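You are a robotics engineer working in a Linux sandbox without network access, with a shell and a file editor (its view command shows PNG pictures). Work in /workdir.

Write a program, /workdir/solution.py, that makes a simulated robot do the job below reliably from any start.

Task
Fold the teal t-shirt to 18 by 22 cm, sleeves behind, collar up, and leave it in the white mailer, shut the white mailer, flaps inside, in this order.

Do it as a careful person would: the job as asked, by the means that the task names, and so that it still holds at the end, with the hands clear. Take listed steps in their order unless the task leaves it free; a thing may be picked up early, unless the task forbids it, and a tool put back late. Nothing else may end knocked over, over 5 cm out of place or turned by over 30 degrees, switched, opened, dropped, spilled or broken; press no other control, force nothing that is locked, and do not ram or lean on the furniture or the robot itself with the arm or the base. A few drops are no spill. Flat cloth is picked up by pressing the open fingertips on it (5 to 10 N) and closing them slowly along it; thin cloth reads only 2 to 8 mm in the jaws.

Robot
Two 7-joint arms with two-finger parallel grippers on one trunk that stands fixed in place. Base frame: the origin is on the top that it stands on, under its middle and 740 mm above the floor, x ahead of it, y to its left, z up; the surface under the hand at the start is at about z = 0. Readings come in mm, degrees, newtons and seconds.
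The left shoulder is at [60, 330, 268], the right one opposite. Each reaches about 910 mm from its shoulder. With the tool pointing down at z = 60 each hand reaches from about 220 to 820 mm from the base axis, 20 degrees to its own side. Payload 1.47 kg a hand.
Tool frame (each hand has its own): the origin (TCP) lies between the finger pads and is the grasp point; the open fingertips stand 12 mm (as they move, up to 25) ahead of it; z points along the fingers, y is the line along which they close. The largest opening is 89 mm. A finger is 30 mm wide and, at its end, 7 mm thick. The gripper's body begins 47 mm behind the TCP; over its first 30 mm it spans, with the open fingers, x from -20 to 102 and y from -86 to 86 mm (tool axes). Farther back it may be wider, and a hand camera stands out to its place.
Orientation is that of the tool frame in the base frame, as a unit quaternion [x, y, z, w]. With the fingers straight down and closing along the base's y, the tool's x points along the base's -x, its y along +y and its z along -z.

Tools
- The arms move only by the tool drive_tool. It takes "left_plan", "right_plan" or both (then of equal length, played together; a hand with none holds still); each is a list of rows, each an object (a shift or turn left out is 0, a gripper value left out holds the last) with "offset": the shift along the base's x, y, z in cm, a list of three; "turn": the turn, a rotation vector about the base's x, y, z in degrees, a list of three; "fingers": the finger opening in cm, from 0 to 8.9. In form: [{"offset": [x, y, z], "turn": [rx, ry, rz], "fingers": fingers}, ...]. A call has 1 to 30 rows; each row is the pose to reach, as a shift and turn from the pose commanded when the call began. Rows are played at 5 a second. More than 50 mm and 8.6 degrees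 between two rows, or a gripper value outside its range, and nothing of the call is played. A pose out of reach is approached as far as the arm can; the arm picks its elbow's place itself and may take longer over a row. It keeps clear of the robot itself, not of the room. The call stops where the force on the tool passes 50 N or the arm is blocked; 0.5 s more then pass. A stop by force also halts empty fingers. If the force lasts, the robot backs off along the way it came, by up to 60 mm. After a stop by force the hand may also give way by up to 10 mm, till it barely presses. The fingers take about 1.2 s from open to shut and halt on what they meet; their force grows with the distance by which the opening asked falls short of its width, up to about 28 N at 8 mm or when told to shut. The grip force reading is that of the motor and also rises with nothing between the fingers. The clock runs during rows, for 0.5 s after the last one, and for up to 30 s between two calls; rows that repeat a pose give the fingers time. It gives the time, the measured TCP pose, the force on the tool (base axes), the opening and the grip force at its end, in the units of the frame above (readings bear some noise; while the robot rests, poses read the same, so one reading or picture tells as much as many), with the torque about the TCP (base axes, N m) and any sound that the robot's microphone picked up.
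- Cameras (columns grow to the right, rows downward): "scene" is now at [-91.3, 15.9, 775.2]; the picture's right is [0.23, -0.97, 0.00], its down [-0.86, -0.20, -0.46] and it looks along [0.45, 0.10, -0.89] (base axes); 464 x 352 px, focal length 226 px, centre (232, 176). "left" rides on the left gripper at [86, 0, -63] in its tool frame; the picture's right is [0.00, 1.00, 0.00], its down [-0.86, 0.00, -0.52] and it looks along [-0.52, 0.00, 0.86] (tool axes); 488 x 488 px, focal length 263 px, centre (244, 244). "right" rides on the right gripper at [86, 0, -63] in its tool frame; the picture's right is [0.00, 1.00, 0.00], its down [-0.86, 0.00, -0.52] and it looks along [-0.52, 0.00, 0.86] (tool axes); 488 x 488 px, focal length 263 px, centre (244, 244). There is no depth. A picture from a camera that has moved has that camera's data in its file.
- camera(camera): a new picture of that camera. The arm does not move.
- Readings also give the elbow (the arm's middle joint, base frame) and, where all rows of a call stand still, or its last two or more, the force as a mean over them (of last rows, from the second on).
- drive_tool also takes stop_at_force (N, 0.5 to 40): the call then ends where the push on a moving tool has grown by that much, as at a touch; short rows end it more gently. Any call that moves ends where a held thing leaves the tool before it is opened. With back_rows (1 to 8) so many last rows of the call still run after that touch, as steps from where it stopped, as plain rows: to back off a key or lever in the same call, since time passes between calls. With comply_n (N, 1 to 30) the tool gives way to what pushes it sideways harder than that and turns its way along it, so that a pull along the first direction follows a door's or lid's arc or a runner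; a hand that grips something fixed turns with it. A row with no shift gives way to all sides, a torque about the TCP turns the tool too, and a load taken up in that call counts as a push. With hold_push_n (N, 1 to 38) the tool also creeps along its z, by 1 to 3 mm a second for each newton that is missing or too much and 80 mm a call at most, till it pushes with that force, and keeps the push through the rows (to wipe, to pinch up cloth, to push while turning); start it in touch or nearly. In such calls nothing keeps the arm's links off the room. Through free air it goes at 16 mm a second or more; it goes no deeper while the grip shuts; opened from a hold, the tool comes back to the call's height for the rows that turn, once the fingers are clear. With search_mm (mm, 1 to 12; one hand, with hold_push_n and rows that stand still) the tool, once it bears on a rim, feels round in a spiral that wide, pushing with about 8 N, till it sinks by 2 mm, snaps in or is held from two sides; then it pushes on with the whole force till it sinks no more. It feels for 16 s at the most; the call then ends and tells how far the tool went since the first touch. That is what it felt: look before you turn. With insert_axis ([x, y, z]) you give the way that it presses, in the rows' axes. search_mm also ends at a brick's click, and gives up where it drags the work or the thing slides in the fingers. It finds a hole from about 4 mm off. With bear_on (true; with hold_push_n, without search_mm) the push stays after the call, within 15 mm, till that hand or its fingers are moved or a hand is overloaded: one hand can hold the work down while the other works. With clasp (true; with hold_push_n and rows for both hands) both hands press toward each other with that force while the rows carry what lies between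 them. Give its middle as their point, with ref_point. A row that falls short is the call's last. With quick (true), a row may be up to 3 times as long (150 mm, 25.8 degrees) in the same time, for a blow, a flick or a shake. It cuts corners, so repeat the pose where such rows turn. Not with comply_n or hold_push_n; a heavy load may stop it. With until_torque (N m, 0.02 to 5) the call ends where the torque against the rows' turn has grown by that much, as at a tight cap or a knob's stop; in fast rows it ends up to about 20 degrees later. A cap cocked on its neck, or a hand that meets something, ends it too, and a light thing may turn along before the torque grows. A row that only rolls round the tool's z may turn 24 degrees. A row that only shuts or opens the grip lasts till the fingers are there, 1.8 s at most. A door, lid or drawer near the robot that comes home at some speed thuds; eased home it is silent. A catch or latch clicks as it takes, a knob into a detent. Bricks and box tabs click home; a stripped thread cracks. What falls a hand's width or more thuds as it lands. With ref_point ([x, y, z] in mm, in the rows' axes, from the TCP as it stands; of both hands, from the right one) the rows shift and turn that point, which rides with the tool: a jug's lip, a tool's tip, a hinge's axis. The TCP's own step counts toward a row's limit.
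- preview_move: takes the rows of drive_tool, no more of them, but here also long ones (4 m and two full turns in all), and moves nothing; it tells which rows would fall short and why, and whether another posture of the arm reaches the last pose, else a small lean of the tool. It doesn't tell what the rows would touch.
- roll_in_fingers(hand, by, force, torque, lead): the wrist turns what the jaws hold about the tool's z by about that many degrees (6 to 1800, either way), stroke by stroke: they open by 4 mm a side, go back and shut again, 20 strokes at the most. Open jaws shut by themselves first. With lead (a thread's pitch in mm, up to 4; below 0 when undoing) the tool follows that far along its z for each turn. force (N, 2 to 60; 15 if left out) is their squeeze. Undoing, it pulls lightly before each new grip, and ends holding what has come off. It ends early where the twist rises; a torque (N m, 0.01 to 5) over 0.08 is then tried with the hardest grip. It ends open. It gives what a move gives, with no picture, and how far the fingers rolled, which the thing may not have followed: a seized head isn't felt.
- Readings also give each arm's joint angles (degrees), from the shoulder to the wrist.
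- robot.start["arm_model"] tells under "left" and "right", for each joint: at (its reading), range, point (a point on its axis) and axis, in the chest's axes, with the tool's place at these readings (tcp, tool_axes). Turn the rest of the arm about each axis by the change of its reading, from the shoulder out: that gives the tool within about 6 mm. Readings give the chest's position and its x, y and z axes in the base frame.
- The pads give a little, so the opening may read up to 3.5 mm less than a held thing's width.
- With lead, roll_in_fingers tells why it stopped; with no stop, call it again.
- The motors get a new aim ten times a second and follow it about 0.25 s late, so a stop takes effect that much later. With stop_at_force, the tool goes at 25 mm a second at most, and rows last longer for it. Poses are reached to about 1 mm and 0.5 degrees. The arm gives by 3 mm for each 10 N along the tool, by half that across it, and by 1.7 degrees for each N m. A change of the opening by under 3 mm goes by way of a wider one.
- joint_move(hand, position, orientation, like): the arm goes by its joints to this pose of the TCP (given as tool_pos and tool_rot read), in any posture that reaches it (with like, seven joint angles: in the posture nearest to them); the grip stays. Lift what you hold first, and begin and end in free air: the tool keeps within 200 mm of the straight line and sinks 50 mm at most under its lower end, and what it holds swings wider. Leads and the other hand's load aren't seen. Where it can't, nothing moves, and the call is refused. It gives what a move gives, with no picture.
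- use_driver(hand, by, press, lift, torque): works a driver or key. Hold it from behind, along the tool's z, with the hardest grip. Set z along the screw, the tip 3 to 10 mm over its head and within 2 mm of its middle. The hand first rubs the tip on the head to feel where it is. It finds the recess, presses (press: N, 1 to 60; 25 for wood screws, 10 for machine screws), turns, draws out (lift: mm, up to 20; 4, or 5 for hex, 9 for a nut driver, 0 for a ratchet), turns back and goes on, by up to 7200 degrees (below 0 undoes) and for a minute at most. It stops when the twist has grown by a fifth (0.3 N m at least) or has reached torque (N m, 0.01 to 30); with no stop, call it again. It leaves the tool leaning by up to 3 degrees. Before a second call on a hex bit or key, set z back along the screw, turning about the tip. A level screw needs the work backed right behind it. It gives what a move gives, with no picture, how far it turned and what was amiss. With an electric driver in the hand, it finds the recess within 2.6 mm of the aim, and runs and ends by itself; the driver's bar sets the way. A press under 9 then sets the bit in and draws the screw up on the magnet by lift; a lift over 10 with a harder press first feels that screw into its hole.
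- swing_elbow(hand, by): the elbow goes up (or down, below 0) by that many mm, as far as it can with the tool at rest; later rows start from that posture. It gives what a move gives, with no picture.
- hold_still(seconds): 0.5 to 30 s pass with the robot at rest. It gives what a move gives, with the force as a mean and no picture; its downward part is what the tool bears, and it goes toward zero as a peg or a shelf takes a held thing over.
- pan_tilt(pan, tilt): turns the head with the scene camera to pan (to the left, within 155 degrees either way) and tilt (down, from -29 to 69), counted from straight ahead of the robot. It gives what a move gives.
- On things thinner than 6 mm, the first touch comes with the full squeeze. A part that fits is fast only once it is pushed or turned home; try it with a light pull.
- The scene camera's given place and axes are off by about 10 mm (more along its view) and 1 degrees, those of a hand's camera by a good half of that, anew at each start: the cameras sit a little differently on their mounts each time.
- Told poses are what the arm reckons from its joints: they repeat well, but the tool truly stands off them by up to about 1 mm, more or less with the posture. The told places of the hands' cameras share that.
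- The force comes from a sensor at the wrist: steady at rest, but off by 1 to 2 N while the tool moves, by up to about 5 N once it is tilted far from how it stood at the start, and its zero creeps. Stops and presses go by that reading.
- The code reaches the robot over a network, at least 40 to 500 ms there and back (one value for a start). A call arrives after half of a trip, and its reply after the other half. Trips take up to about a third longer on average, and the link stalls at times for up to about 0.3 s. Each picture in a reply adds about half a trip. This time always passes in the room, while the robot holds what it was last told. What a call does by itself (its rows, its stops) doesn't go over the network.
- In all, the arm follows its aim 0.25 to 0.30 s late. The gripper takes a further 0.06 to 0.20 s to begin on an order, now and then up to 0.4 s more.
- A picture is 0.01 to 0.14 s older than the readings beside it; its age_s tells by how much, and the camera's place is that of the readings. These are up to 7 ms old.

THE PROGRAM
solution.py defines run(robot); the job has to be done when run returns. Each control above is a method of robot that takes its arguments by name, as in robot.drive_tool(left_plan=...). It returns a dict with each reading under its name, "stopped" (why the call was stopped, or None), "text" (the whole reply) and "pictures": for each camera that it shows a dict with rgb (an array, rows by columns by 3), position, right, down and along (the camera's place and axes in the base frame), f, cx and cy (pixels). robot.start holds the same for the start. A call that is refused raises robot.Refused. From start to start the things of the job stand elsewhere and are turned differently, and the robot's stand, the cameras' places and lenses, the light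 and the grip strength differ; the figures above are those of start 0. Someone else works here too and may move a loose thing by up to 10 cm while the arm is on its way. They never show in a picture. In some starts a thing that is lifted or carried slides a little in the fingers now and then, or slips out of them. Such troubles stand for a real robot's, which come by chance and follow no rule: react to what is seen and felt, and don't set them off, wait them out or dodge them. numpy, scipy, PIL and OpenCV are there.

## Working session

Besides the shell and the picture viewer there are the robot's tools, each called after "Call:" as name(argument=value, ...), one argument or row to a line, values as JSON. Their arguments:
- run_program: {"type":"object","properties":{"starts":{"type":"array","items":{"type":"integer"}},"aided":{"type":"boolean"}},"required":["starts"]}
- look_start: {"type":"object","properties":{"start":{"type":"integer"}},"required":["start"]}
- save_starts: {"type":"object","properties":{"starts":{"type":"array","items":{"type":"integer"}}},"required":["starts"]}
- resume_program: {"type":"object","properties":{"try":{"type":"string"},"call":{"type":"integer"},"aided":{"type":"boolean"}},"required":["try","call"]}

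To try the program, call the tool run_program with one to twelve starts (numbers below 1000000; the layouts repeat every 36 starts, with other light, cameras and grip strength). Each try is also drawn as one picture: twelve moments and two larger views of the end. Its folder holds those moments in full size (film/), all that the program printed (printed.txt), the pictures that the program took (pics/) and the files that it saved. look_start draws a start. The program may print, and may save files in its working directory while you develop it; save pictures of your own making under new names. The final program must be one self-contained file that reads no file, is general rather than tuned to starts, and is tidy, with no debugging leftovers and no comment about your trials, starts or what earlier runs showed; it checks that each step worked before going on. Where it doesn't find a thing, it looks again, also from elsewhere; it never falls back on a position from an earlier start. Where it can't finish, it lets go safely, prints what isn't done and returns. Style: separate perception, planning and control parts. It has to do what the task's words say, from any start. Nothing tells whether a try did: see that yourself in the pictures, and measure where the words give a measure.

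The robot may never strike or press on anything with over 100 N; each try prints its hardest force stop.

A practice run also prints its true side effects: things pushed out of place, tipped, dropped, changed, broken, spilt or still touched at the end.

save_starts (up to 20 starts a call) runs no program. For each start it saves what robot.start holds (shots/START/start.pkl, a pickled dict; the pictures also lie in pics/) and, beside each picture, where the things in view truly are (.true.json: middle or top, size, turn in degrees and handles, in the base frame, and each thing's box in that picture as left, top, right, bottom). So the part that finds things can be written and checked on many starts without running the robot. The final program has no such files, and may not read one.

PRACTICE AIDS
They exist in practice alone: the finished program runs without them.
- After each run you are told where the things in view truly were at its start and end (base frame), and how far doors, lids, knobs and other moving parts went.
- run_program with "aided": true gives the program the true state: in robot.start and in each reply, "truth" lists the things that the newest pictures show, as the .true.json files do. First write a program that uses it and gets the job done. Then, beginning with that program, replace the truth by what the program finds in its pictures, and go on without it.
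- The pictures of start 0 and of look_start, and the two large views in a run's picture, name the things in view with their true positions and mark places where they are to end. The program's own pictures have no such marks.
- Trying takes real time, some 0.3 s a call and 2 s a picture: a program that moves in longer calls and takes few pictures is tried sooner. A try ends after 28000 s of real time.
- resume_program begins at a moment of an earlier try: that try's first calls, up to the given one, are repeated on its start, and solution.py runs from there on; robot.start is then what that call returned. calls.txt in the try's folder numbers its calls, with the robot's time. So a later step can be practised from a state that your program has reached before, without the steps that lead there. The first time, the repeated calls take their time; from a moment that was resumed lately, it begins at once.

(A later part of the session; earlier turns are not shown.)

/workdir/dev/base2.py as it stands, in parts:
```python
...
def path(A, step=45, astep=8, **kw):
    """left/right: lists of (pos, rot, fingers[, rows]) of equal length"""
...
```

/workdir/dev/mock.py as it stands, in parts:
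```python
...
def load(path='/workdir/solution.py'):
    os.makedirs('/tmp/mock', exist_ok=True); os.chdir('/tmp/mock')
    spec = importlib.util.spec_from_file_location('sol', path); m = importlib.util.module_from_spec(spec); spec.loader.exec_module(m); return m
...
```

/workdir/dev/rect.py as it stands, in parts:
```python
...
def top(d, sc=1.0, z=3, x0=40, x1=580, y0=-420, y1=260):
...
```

View /workdir/pics/m.png

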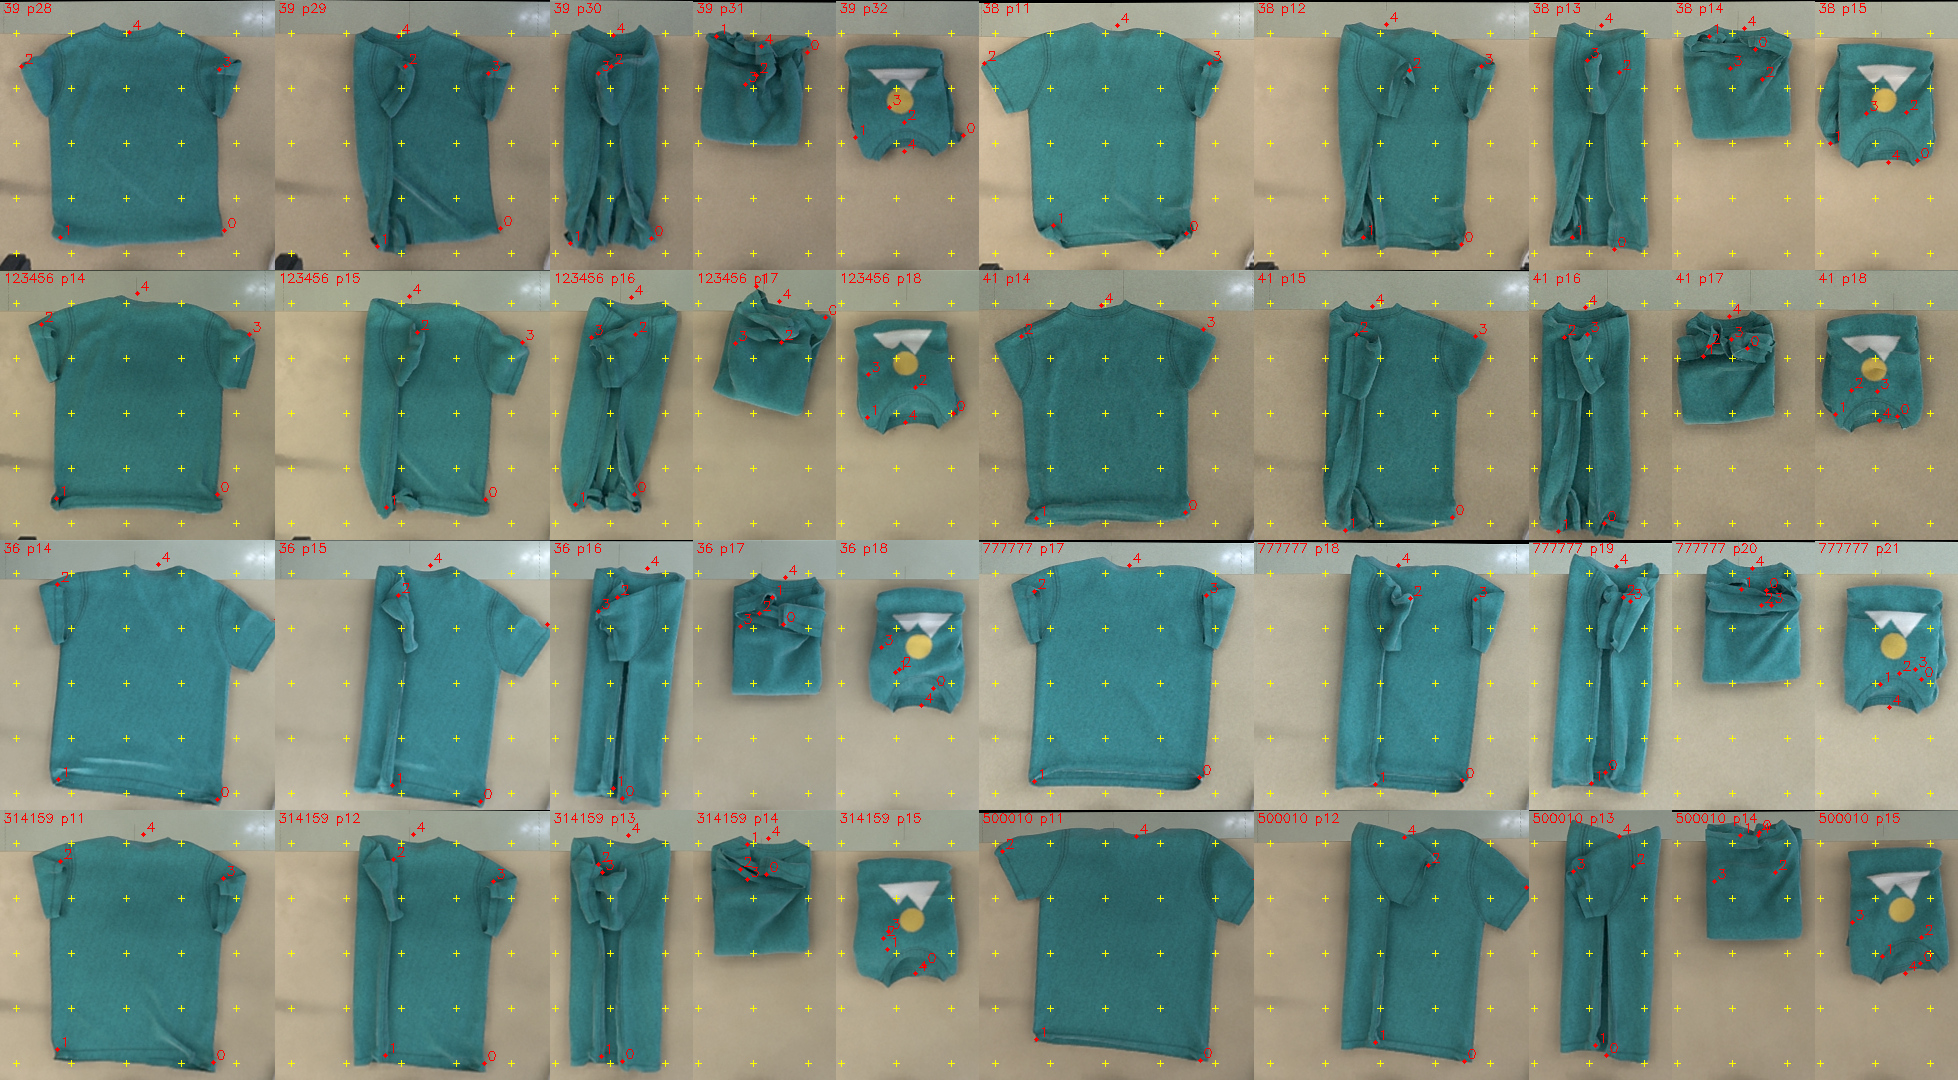

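```bash
cd /workdir && python3 - <<'EOF'
import sys,glob,pickle,numpy as np,cv2
sys.path.insert(0,'/workdir/dev')
from rect import top
rows=[]
for run,i in (('39',28),('38',11),('123456',14),('41',14),('777777',17),('314159',11)):
    ims=[]
    for k in range(3):
        d=pickle.load(open(glob.glob('runs/025_start%s/p%02d_*'%(run,i+k))[0],'rb')); w=(200,200,130)[k]
        im=top(d,1.6,z=8,x0=70,x1=220,y0=-20-w,y1=-20+w).astype(np.float32); im=np.clip((im-im.mean())*1.6+135,0,255).astype(np.uint8)
        t=[t for t in d['truth'] if 'shirt' in t['name']][0]
        cv2.putText(im,run+' z0=%d z1=%d'%(t['own_corners'][0][2],t['own_corners'][1][2]),(3,12),0,.45,(255,0,0),1); ims.append(im)
    rows.append(np.hstack(ims))
cv2.imwrite('pics/m.png',np.vstack(rows)[...,::-1])
EOF
for s in 39 38 123456 41 777777 314159 36 500010; do echo "== $s"; grep -A9 -m1 "plan_side_fold" runs/025_start$s/log.txt | grep "pinch\|fold_side" | sed -n '2,3p' | cut -c1-150; done
```

```text
== 39
pinch<grip_for t493  L 421,174,28 F0,-2,9 o4.7 R 141,122,28 F0,-1,10 o3.2 real4827
fold_side<fold t496  L 425,9,39 F0,0,1 o4.7 R 142,48,38 F0,1,1 o3.2 real4866
== 38
pinch<grip_for t120  L 430,205,26 F0,-2,6 o4.8 R 153,112,28 F0,-0,7 o3.9 real1076
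fold_side<fold t123  L 428,-39,38 F-0,0,0 o4.8 R 153,58,38 F0,0,0 o3.9 real1133
== 123456
pinch<grip_for t163  L 453,166,28 F-1,-2,10 o4.4 R 159,126,28 F1,-0,9 o4.8 real1434
fold_side<fold t166  L 443,-8,38 F-1,0,1 o4.4 R 156,60,38 F0,0,1 o4.8 real1488
== 41
pinch<grip_for t204  L 414,178,29 F-1,0,11 o4.5 R 126,124,29 F-0,-1,9 o2.6 real2080
fold_side<fold t207  L 418,24,39 F-0,0,1 o3.8 R 128,61,38 F-0,0,1 o2.6 real2133
== 777777
pinch<grip_for t282  L 432,142,28 F-1,-2,9 o4.0 R 139,123,28 F0,-2,8 o2.9 real2967
fold_side<fold t285  L 418,-30,38 F-0,0,0 o4.0 R 132,31,39 F0,-0,1 o2.9 real3032
== 314159
pinch<grip_for t118  L 410,141,28 F0,-1,8 o4.3 R 142,122,27 F0,-1,8 o3.6 real950
fold_side<fold t121  L 405,20,38 F-0,0,-0 o4.3 R 139,56,38 F0,0,0 o3.6 real995
== 36
pinch<grip_for t180  L 412,128,28 F0,-1,8 o4.8 R 146,128,27 F0,-1,6 o3.1 real1679
fold_side<fold t183  L 398,-6,38 F0,0,0 o4.8 R 138,44,39 F0,0,0 o3.1 real1743
== 500010
pinch<grip_for t125  L 444,176,27 F-1,-1,8 o2.9 R 158,124,27 F1,-0,6 o3.6 real917
fold_side<fold t129  L 429,-54,38 F-0,0,0 o2.9 R 152,32,39 F0,0,0 o3.6 real974
```

View /workdir/pics/m.png

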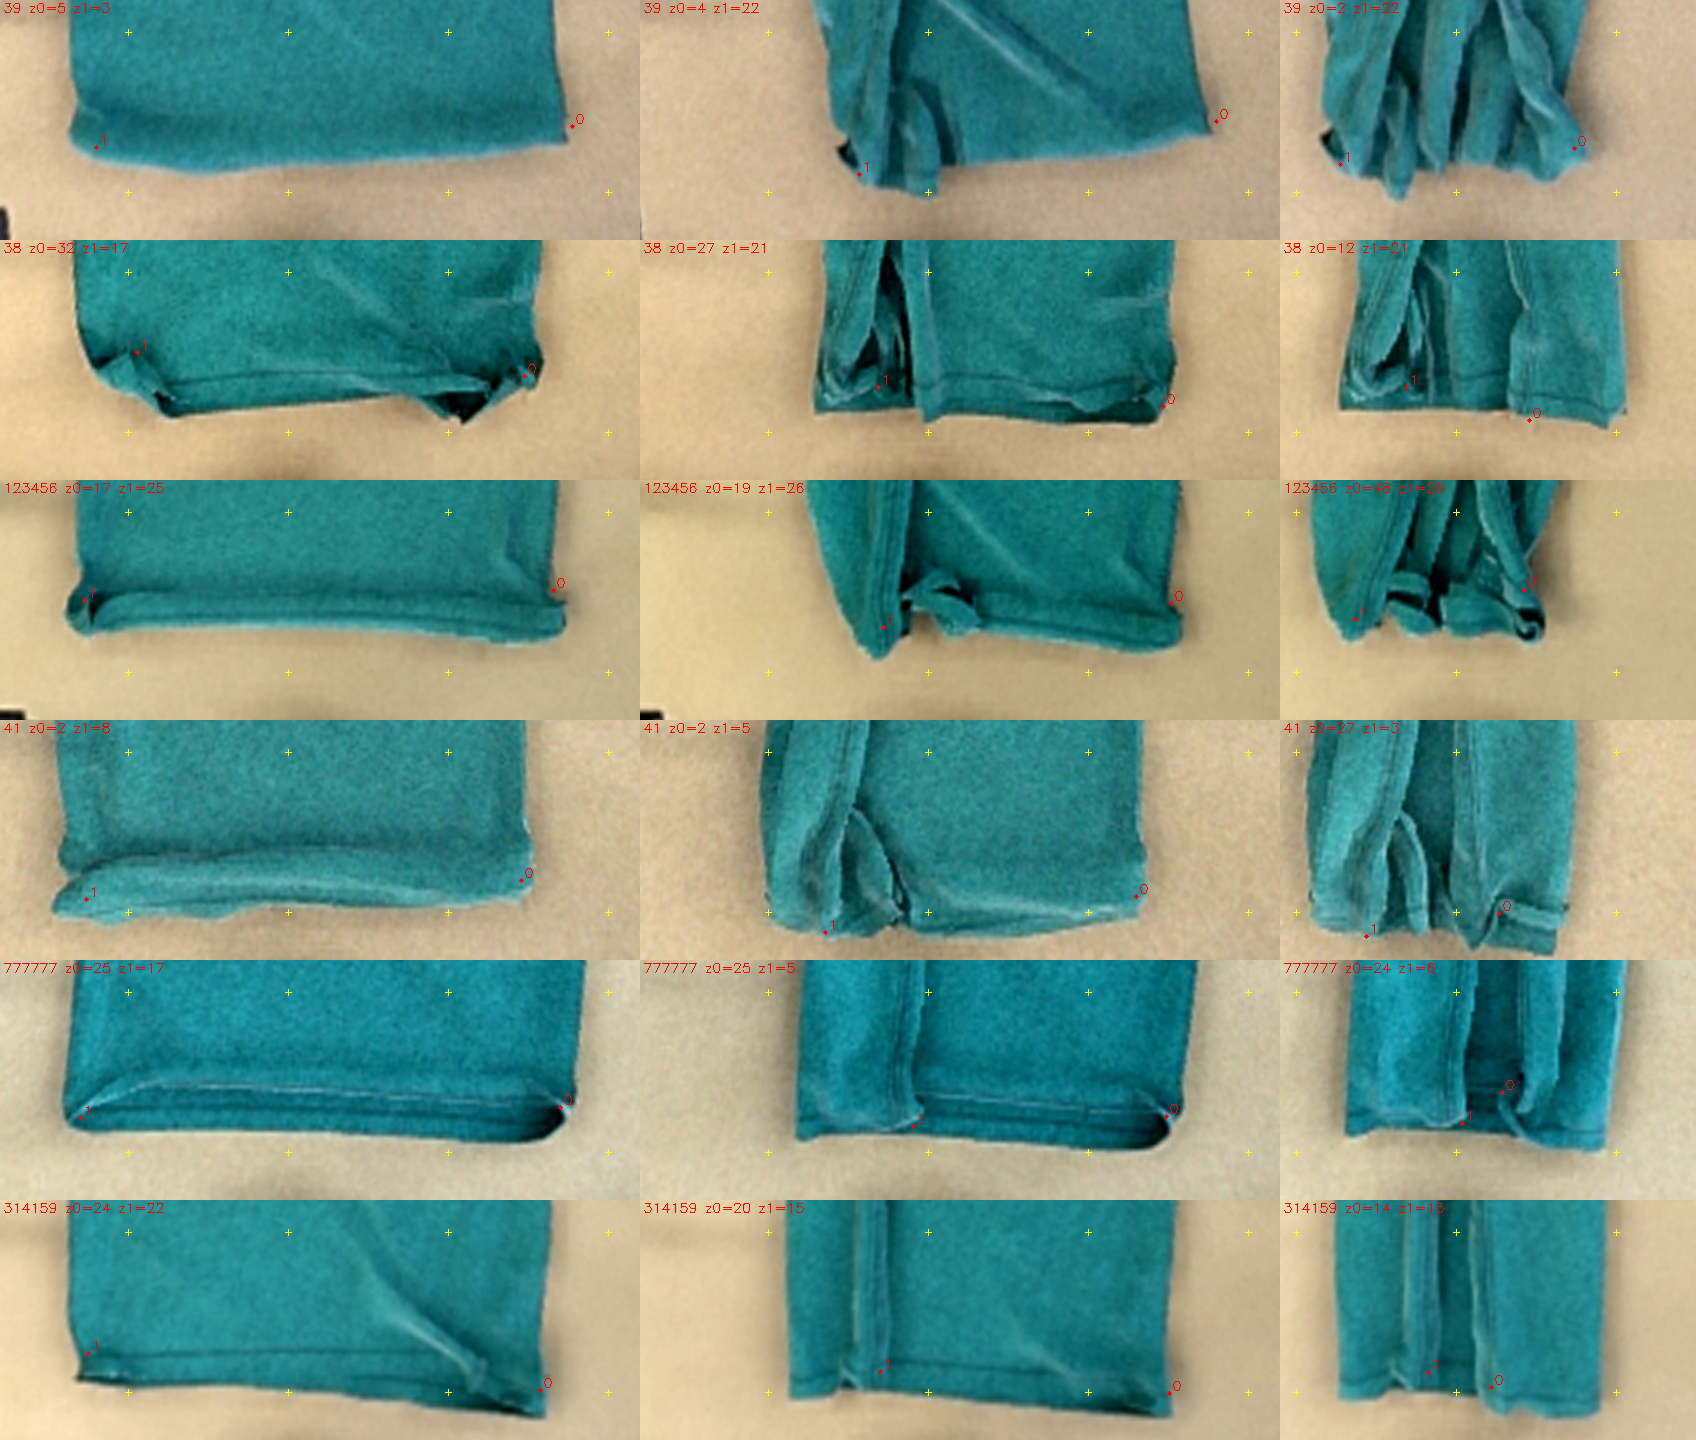

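```bash
cd /workdir; ls; wc -l src/*.py; cat dev/mk.sh; ls runs | tail -15
```

```text
__pycache__
dev
pics
runs
shots
solution.py
src
start0
  149 src/1_geometry.py
  289 src/2_perception.py
  466 src/3_planning.py
  124 src/4_control.py
  419 src/5_job.py
 1447 total
#!/bin/bash
cd /workdir; cat src/[1-5]_*.py "$@" > solution.py; python3 -m py_compile solution.py
023_start4
023_start5
023_start6
024_start1
024_start4
024_start6
024_start7
025_start123456
025_start314159
025_start36
025_start38
025_start39
025_start41
025_start500010
025_start777777
```

```bash
cd /workdir; cat src/1_geometry.py src/2_perception.py
```

```text
"""Fold the teal t-shirt, leave it in the white mailer and shut the mailer.

Lengths are in mm and angles in degrees, in the robot's base frame.
The parts of this file: geometry, perception, planning, control, the job.
"""
from contextlib import suppress

import cv2
import numpy as np
from scipy import ndimage as ndi
from scipy.optimize import least_squares
from scipy.spatial.transform import Rotation as Rot

FOLDED = np.array([180., 220.])


class Setback(Exception):
    """A step did not work out."""


class MissedGrip(Setback):
    """The fingers shut on nothing, so the step can simply be tried again."""


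def expect(condition, trouble):
    if not condition:
        raise Setback(trouble)


# ======================================================================== geometry

AHEAD, ACROSS, UP = np.eye(3)


def norm(v):
    return np.linalg.norm(v, axis=-1)


def unit(v):
    v = np.asarray(v, float)
    return v / max(norm(v), 1e-9)


def heading(v):
    return np.degrees(np.arctan2(v[1], v[0]))


def direction(angle):
    return np.array([np.cos(np.radians(angle)), np.sin(np.radians(angle))])


def wrap(angle):
    return (angle + 180) % 360 - 180


def turn2(points, angle):
    c, s = direction(angle)
    return np.stack([c * points[..., 0] - s * points[..., 1], s * points[..., 0] + c * points[..., 1]], -1)


def spin(axis, angle):
    return Rot.from_rotvec(unit(axis) * np.radians(angle))


def frame(z, x):
    z = unit(z)
    x = unit(x - z * (x @ z))
    return Rot.from_matrix(np.c_[x, np.cross(z, x), z])


def along_outline(polygon, n):
    closed = np.vstack([polygon, polygon[:1]])
    s = np.r_[0, np.cumsum(norm(np.diff(closed, axis=0)))]
    t = np.linspace(0, s[-1], n, endpoint=False)
    return np.c_[np.interp(t, s, closed[:, 0]), np.interp(t, s, closed[:, 1])]


# Half of the flat shirt's outline: u across from its middle line, v down from the collar's tips.
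HALF = np.array([[0, 15], [30, 11], [50, 0], [133, 44], [245, 120], [194, 203], [157, 188], [157, 425]], float)
PATTERN = np.vstack([HALF, HALF[:0:-1] * [-1, 1]])
MIDDLE = np.array([0., 205.])
HEM = np.array([[157., 440.], [-157., 440.]])  # its corners, as it lies after being drawn over the table


class Lie:
    """The shirt's pattern laid on the table and folded along a line; it lies where normal . p > offset."""

    def __init__(self, x, y, angle, fold_angle=0, fold_offset=-1e4):
        self.centre, self.angle = np.stack([x, y], -1), angle
        self.normal, self.offset = direction(fold_angle), fold_offset

    def depth(self, p):
        return p @ self.normal - self.offset

    def mirror(self, p):
        return p - 2 * self.depth(p)[..., None] * self.normal

    def spread(self, q):
        """Where a point of the pattern would lie without the fold."""
        return turn2(np.asarray(q, float) - MIDDLE, self.angle) + self.centre

    def place(self, q):
        p = self.spread(q)
        return p - 2 * np.minimum(self.depth(p), 0)[..., None] * self.normal

    def on_pattern(self, p):
        return turn2(p - self.centre, -self.angle) + MIDDLE


class Mailer:
    """The mailer's place: X runs from the hinge to the front wall, Y along the hinge, both from its middle."""
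    FRONT, SIDE, RIM, HEIGHT = 114., 144.5, 10., 60.
    LID, WING = 224., 132.

    def __init__(self, x, y, turn):
        self.centre, self.turn = np.array([x, y], float), turn
        self.X, self.Y = np.r_[direction(turn), 0], np.r_[direction(turn + 90), 0]

    def point(self, X, Y, Z):
        X, Y, Z = (np.asarray(v, float)[..., None] for v in (X, Y, Z))
        return np.r_[self.centre, 0] + X * self.X + Y * self.Y + Z * UP

    def local(self, p):
        return turn2(p - self.centre, -self.turn)

    def distance(self, other):
        """About how far its corners are from those of the other."""
        return np.hypot(norm(self.centre - other.centre), 3 * (self.turn - other.turn))

    def moved(self, before, after):
        """This place, shifted as a second measure of it has shifted."""
        turn = after.turn - before.turn
        return Mailer(*self.centre + after.centre - before.centre, self.turn + (turn if abs(turn) > 1.2 else 0))

    def lid_axes(self, angle):
        """The way along the lid and its inner normal, with the lid lowered from upright by the angle."""
        c, s = direction(angle)
        return s * self.X + c * UP, c * self.X - s * UP

    def lid_angle(self, p):
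        """The angle by which the lid is lowered when it passes through p."""
        from_hinge = p - self.point(-self.FRONT, 0, self.HEIGHT)
        return heading([from_hinge @ UP, from_hinge @ self.X])

    def on_lid(self, angle, along, Y, inward=0.):
        way, inner = self.lid_axes(angle)
        return self.point(-self.FRONT, Y, self.HEIGHT) + along * way + inward * inner


# ======================================================================== perception

CELL = 2.0
ORIGIN = np.array([-40., -520.])
GRID = np.stack(np.meshgrid(np.arange(310), np.arange(540), indexing='ij'), -1) * CELL + ORIGIN


def resample(pic, points, image):
    """The values of an image at those pixels of the picture that show the points."""
    d = points - pic['position']
    scale = pic['f'] / np.maximum(d @ pic['along'], 1.0)
    u, v = pic['cx'] - 0.5 + scale * (d @ pic['right']), pic['cy'] - 0.5 + scale * (d @ pic['down'])
    return cv2.remap(image.astype(np.float32), u.astype(np.float32), v.astype(np.float32), cv2.INTER_LINEAR)


def at_height(points, z):
    return np.concatenate([points, np.full((*points.shape[:-1], 1), float(z))], -1)


def blurred(image, sigma):
    return cv2.GaussianBlur(image.astype(np.float32), (0, 0), sigma)


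def teal(rgb):
    r, g, b = np.moveaxis(blurred(rgb, 0.8) + 3, -1, 0)
    return ((g - r) / (g + r) > 0.17) & (b / g > 0.7) & (b / g < 1.3)


def largest(mask):
    labels, n = ndi.label(mask)
    return labels == 1 + np.argmax(ndi.sum(mask, labels, range(1, n + 1))) if n else mask


def table_edges(pic):
    """How far the bare table top is seen to reach, ahead and to the left."""
    x, y = np.meshgrid(np.arange(150., 700, 3), np.arange(-400., 720, 3), indexing='ij')
    rgb = resample(pic, np.dstack([x, y, 0 * x]), blurred(pic['rgb'], 1))
    tint = np.diff(np.log(rgb + 8)) * [1.6, 0.8]
    sample = (x < 450) & (abs(y + 100) < 260) & (rgb.min(-1) > 35) & ~teal(rgb)
    expect(sample.any(), 'the table top is not in view')
    bare = ndi.binary_opening(norm(tint - np.median(tint[sample], 0)) < 0.12, iterations=2)
    expect(bare.any(), 'the table top is not in view')
    ahead = np.percentile((x * bare).max(0)[bare.any(0)], 80)
    return ahead, np.percentile((y * (bare & (x < ahead))).max(1)[bare.any(1)], 85)


class Field:
    """Signed distance (negative inside) to the edge of a mask on a grid."""

    def __init__(self, mask, origin):
        inside, outside = ndi.distance_transform_edt(mask), ndi.distance_transform_edt(~mask)
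        self.values, self.origin = CELL * np.where(mask, 0.5 - inside, outside - 0.5), origin

    def __call__(self, points, order=1):
        cells = np.moveaxis((np.asarray(points, float) - self.origin) / CELL, -1, 0)
        values = ndi.map_coordinates(self.values, cells.reshape(2, -1), order=order, mode='nearest')
        return values.reshape(cells.shape[1:])


def pattern_field():
    origin = np.array([-400., -150.])
    mask = np.zeros((400, 380), np.uint8)
    cv2.fillPoly(mask, [np.round((PATTERN - origin)[:, ::-1] / CELL * 16).astype(np.int32)], 1, shift=4)
    return Field(mask > 0, origin)


PATTERN_FIELD = pattern_field()
PATTERN_EDGE = along_outline(PATTERN, 90)


class Cloth:
    """What a picture shows of the shirt, as a map of the table top."""

    def __init__(self, pic, height=4):
        plain = largest(resample(pic, at_height(GRID, height), teal(pic['rgb'])) > 0.5)
        self.pic, self.mask = pic, ndi.binary_fill_holes(plain)
        self.points = GRID[self.mask]
        self.area = len(self.points) * CELL ** 2
        self.shows_print = self.area - plain.sum() * CELL ** 2 > 1200
        self.found = self.area > 4000
        self.field = Field(self.mask, ORIGIN)

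    def outline(self):
        contours = cv2.findContours(self.mask.astype(np.uint8), cv2.RETR_EXTERNAL, cv2.CHAIN_APPROX_NONE)[0]
        return max(contours, key=len)[:, 0, ::-1] * CELL + ORIGIN

    def near(self, p, radius):
        return self.points[norm(self.points - p) < radius]

    def side_edge(self, lie, v, side):
        """How far the cloth reaches from the pattern's middle line to one side, at v."""
        q = lie.on_pattern(self.points)
        row = side * q[abs(q[:, 1] - v) < 12, 0]
        expect(len(row), 'the shirt does not lie as it should')
        return np.percentile(row, 99.5)

    def end_edge(self, lie, u):
        """How far the cloth reaches from the collar toward the hem, at u."""
        q = lie.on_pattern(self.points)
        column = q[abs(q[:, 0] - u) < 20, 1]
        expect(len(column), 'the shirt does not lie as it should')
        return np.percentile(column, 99.5)


def shows_print(pic):
    """Whether the shirt turns its printed front to the camera."""
    plain = largest(teal(pic['rgb']))
    return (ndi.binary_fill_holes(plain) & ~plain).sum() > 0.006 * plain.sum()


def straight_edges(outline):
    """(normal heading, offset) of the longest sides of the outline's hull."""
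    hull = cv2.approxPolyDP(cv2.convexHull(outline.astype(np.float32)), 12, True)[:, 0]
    edges = []
    for a, b in zip(hull, np.roll(hull, -1, 0)):
        normal = turn2(unit(b - a), 90)
        normal = normal if (outline.mean(0) - a) @ normal > 0 else -normal
        edges.append((norm(b - a), heading(normal), a @ normal))
    return [edge[1:] for edge in sorted(edges, reverse=True)[:4]]


def find_hem(cloth):
    """The ends of that long, straight stretch of the outline which has the hem's dark seam beside it, or None."""
    outline = cloth.outline()
    shade = np.log(cloth.pic['rgb'][..., 1:].sum(-1, dtype=np.float32) + 5)
    corners = cv2.approxPolyDP(outline.astype(np.float32), 12, True)[:, 0]
    index = [np.argmin(norm(outline - corner)) for corner in corners]
    best, clearest = None, 0.055
    for i, j in zip(index, np.roll(index, -1)):
        if norm(outline[i] - outline[j]) < 170:
            continue
        edge = ndi.gaussian_filter1d(np.roll(outline, -i, 0)[:(j - i) % len(outline)], 6, axis=0, mode='nearest')
        edge = edge[len(edge) // 8:-len(edge) // 8]
        inward = turn2(unit(edge[-1] - edge[0]), 90)
        inward *= -np.sign(cloth.field(edge + 6 * inward).mean())
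        band = resample(cloth.pic, at_height(edge[:, None] + np.arange(6., 28)[:, None] * inward, 4), shade)
        profiles = np.array([part.mean(0) for part in np.array_split(band, 6)])
        line = (np.minimum(profiles[:, :9], profiles[:, 8:17]) - profiles[:, 4:13]).max(1)
        shadow = abs(profiles[:, 2:6].mean(1) - profiles[:, 16:].mean(1))
        clarity = np.median(line) - np.median(shadow) / 2
        if clarity > clearest:
            best, clearest = outline[[i, j]], clarity
    return best


def misfit(lie, cloth, edge, order=1):
    """Distances of the seen edge from the folded pattern's edge, and of the pattern's edge out of the cloth."""
    layers = np.minimum(*(PATTERN_FIELD(lie.on_pattern(p), order) for p in (edge, lie.mirror(edge))))
    outside = np.maximum(cloth.field(lie.place(PATTERN_EDGE), order), 0)
    return np.concatenate([np.maximum(layers, -lie.depth(edge)), outside], -1)


def fit_lie(cloth):
    """The once-folded pattern that explains the cloth's outline, or None if it is too crumpled for that."""
    def penalty(distances, scale):
        return np.log1p((distances / scale) ** 2).mean(-1)

    outline, centre = cloth.outline(), cloth.points.mean(0)
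    edge = along_outline(outline, 110)
    best, lowest = None, 0.75
    for fold in straight_edges(outline):
        normal = direction(fold[0])
        depths = np.arange(fold[1] - centre @ normal, 16, 15.)
        side, inward, angle = (g.reshape(-1, 1) for g in np.meshgrid(range(-75, 76, 15), depths, range(0, 360, 6)))
        xy = centre + side * turn2(normal, 90) + inward * normal
        costs = penalty(misfit(Lie(xy[:, :1], xy[:, 1:], angle, *fold), cloth, edge[::2], 0), 16)
        for _ in range(3):
            i = np.argmin(costs)
            costs[abs(wrap(angle - angle[i]))[:, 0] < 20] = np.inf
            fit = least_squares(lambda v: misfit(Lie(*v), cloth, edge), [*xy[i], *angle[i], *fold],
                                loss='cauchy', f_scale=8, x_scale=[4, 4, 1, 1, 4], max_nfev=25)
            if penalty(fit.fun, 8) < lowest:
                best, lowest = Lie(*fit.x), penalty(fit.fun, 8)
    return best


def missing_area(lie, cloth, table_end):
    """How much of the flat shirt's body, as far as it would lie on the table, is not covered with cloth."""
    q = np.stack(np.meshgrid(np.arange(-165., 166, 4), np.arange(0., 375, 4)), -1).reshape(-1, 2)
    p = lie.spread(q[PATTERN_FIELD(q) < -10])
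    return 16 * (cloth.field(p[p[:, 0] < table_end - 5]) > 0).sum()


def refit(lie, cloth, table_end, u_limit=160):
    """The pattern shifted and turned onto the edges of the body that are still unfolded, those below u_limit."""
    edge = along_outline(PATTERN, 300)
    edge = np.vstack([edge[edge[:, 1] < 370], np.linspace(*HEM, 40)[5:-5]])
    edge = edge[(edge[:, 0] > -160) & (edge[:, 0] < u_limit) & (lie.spread(edge)[:, 0] < table_end)]
    fit = least_squares(lambda x: cloth.field(Lie(*x).spread(edge)), [*lie.centre, lie.angle],
                        loss='cauchy', f_scale=8, x_scale=[4, 4, 1])
    return Lie(*fit.x)


BODY_ROWS, STRIP_ROWS = np.arange(230., 391, 20), np.arange(100., 361, 20)


def centred(lie, cloth, rows):
    """The pattern's frame moved to the line midway between the cloth's edges at these rows."""
    middles = [(cloth.side_edge(lie, v, 1) - cloth.side_edge(lie, v, -1)) / 2 for v in rows]
    slope, offset = np.polyfit(rows, middles, 1)
    return Lie(*lie.spread([offset + slope * MIDDLE[1], MIDDLE[1]]), lie.angle - np.degrees(np.arctan(slope)))


class Stack:
    """The rectangle round the folded shirt; its length is the side nearest to the given heading."""

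    def __init__(self, cloth, near):
        expect(cloth.found, 'the shirt is not in view')
        self.cloth = cloth
        angle = cv2.minAreaRect(cloth.points.astype(np.float32))[2]
        self.heading = near + wrap(4 * (angle - near)) / 4
        q = turn2(cloth.points, -self.heading)
        low, high = np.percentile(q, [0.2, 99.8], axis=0)
        self.size = (high - low)[::-1]
        self.centre = turn2((low + high) / 2, self.heading)
        middle = (low[1] + high[1]) / 2
        self.end = turn2(np.array([q[abs(q[:, 1] - middle) < 15, 0].max(), middle]), self.heading)

    def check(self, tolerance):
        expect((abs(self.size / FOLDED - 1) < tolerance).all(), 'the shirt measures %.0f by %.0f mm' % (*self.size,))
        hull = cv2.contourArea(cv2.convexHull(self.cloth.points.astype(np.float32)))
        expect(hull > (1 - 1.3 * tolerance) * self.size.prod(), 'the folded shirt is out of square')


def edge_strength(image, axis, cell):
    slope = norm(np.gradient(image, axis=axis)) / cell
    return slope / (slope + 0.02)


def match_rim(pic, image, guess, reach, cell, height=Mailer.HEIGHT):
    """(score, mailer) for that shift of the guess, within reach, which best puts the rim on edges of the image."""
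    X, Y = np.arange(-reach - 130., reach + 131, cell), np.arange(-reach - 160., reach + 161, cell)
    flat = blurred(resample(pic, guess.point(X[:, None], Y, height), image), 0.7)
    front = ndi.uniform_filter1d(edge_strength(flat, 0, cell), int(270 / cell) | 1, axis=1)
    sides = ndi.uniform_filter1d(edge_strength(flat, 1, cell), int(210 / cell) | 1, axis=0)
    dX, dY = np.meshgrid(*[np.arange(-reach, reach + 0.1, cell / 2)] * 2, indexing='ij')

    def line(strength, X0, Y0):
        return ndi.map_coordinates(strength, [(dX + X0 - X[0]) / cell, (dY + Y0 - Y[0]) / cell], order=1)

    score = line(front, Mailer.FRONT - 2, 0)
    for side in (1, -1):
        score += line(sides, 5, side * Mailer.SIDE) + 0.5 * line(sides, 5, side * (Mailer.SIDE - Mailer.RIM))
    i = np.unravel_index(np.argmax(score), score.shape)
    return score[i] / 4, Mailer(*guess.point(dX[i], dY[i], 0)[:2], guess.turn)


def fit_mailer(pic, guess):
    """The open mailer, sought by its rim round the guess, or None."""
    def best(fits):
        return max(fits, key=lambda fit: fit[0])

    light = np.log(blurred(pic['rgb'], 0.6) + 8)
    image = np.dstack([light.mean(-1), 2 * (light[..., 0] - light[..., 2])])
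    _, rough = best(match_rim(pic, image, Mailer(*guess.centre, guess.turn + t), 168, 3)
                    for t in np.arange(-30, 31, 1.5))
    score, mailer = best(match_rim(pic, image, Mailer(*rough.centre, rough.turn + t), 9, 1.5, height)
                         for t in np.arange(-1.5, 1.6, 0.5) for height in range(48, 79, 3))
    return mailer if score > 0.68 else None


def cloth_at_mailer(pic, mailer):
    """The areas of cloth that are seen through the mailer's opening and on or just beyond its walls."""
    X, Y = np.meshgrid(np.arange(-150., 151, CELL), np.arange(-180., 181, CELL), indexing='ij')
    cloth = ndi.binary_opening(resample(pic, mailer.point(X, Y, Mailer.HEIGHT), teal(pic['rgb'])) > 0.5, iterations=2)
    within = (abs(X) < Mailer.FRONT + 4) & (abs(Y) < Mailer.SIDE - 4)
    return (cloth & within).sum() * CELL ** 2, (cloth & ~within).sum() * CELL ** 2


def patch_shift(before, after, points, reach):
    """By how many steps of a grid of points what is seen there has shifted between two pictures; infinite if unclear."""
    patches = [resample(pic, points, np.log(pic['rgb'].mean(-1) + 8)) for pic in (before, after)]
    first, second = (blurred(patch, 1) - blurred(patch, 6) for patch in patches)
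    match = cv2.matchTemplate(second, first[reach:-reach, reach:-reach], cv2.TM_CCOEFF_NORMED)
    return np.array(np.unravel_index(match.argmax(), match.shape)) - (reach if match.max() > 0.5 else np.inf)


def seen_shift(before, after, mailer, X, Y):
    """How far the part of the mailer within the ranges X and Y has moved between two pictures from one place."""
    return norm(patch_shift(before, after, mailer.point(np.arange(*X)[:, None], np.arange(*Y), Mailer.HEIGHT), 25))


def camera_error(pic, opposite):
    """By how much a picture misplaces the table, told by one from the same place but half a turn round; or None."""
    offsets = np.stack(np.meshgrid(np.arange(-160., 161), np.arange(-250., 251), indexing='ij'), -1)
    shift = patch_shift(opposite, pic, at_height(pic['position'][:2] + offsets, 5), 50)
    return np.r_[shift / 2, 0] if abs(shift).max() < 50 else None
```

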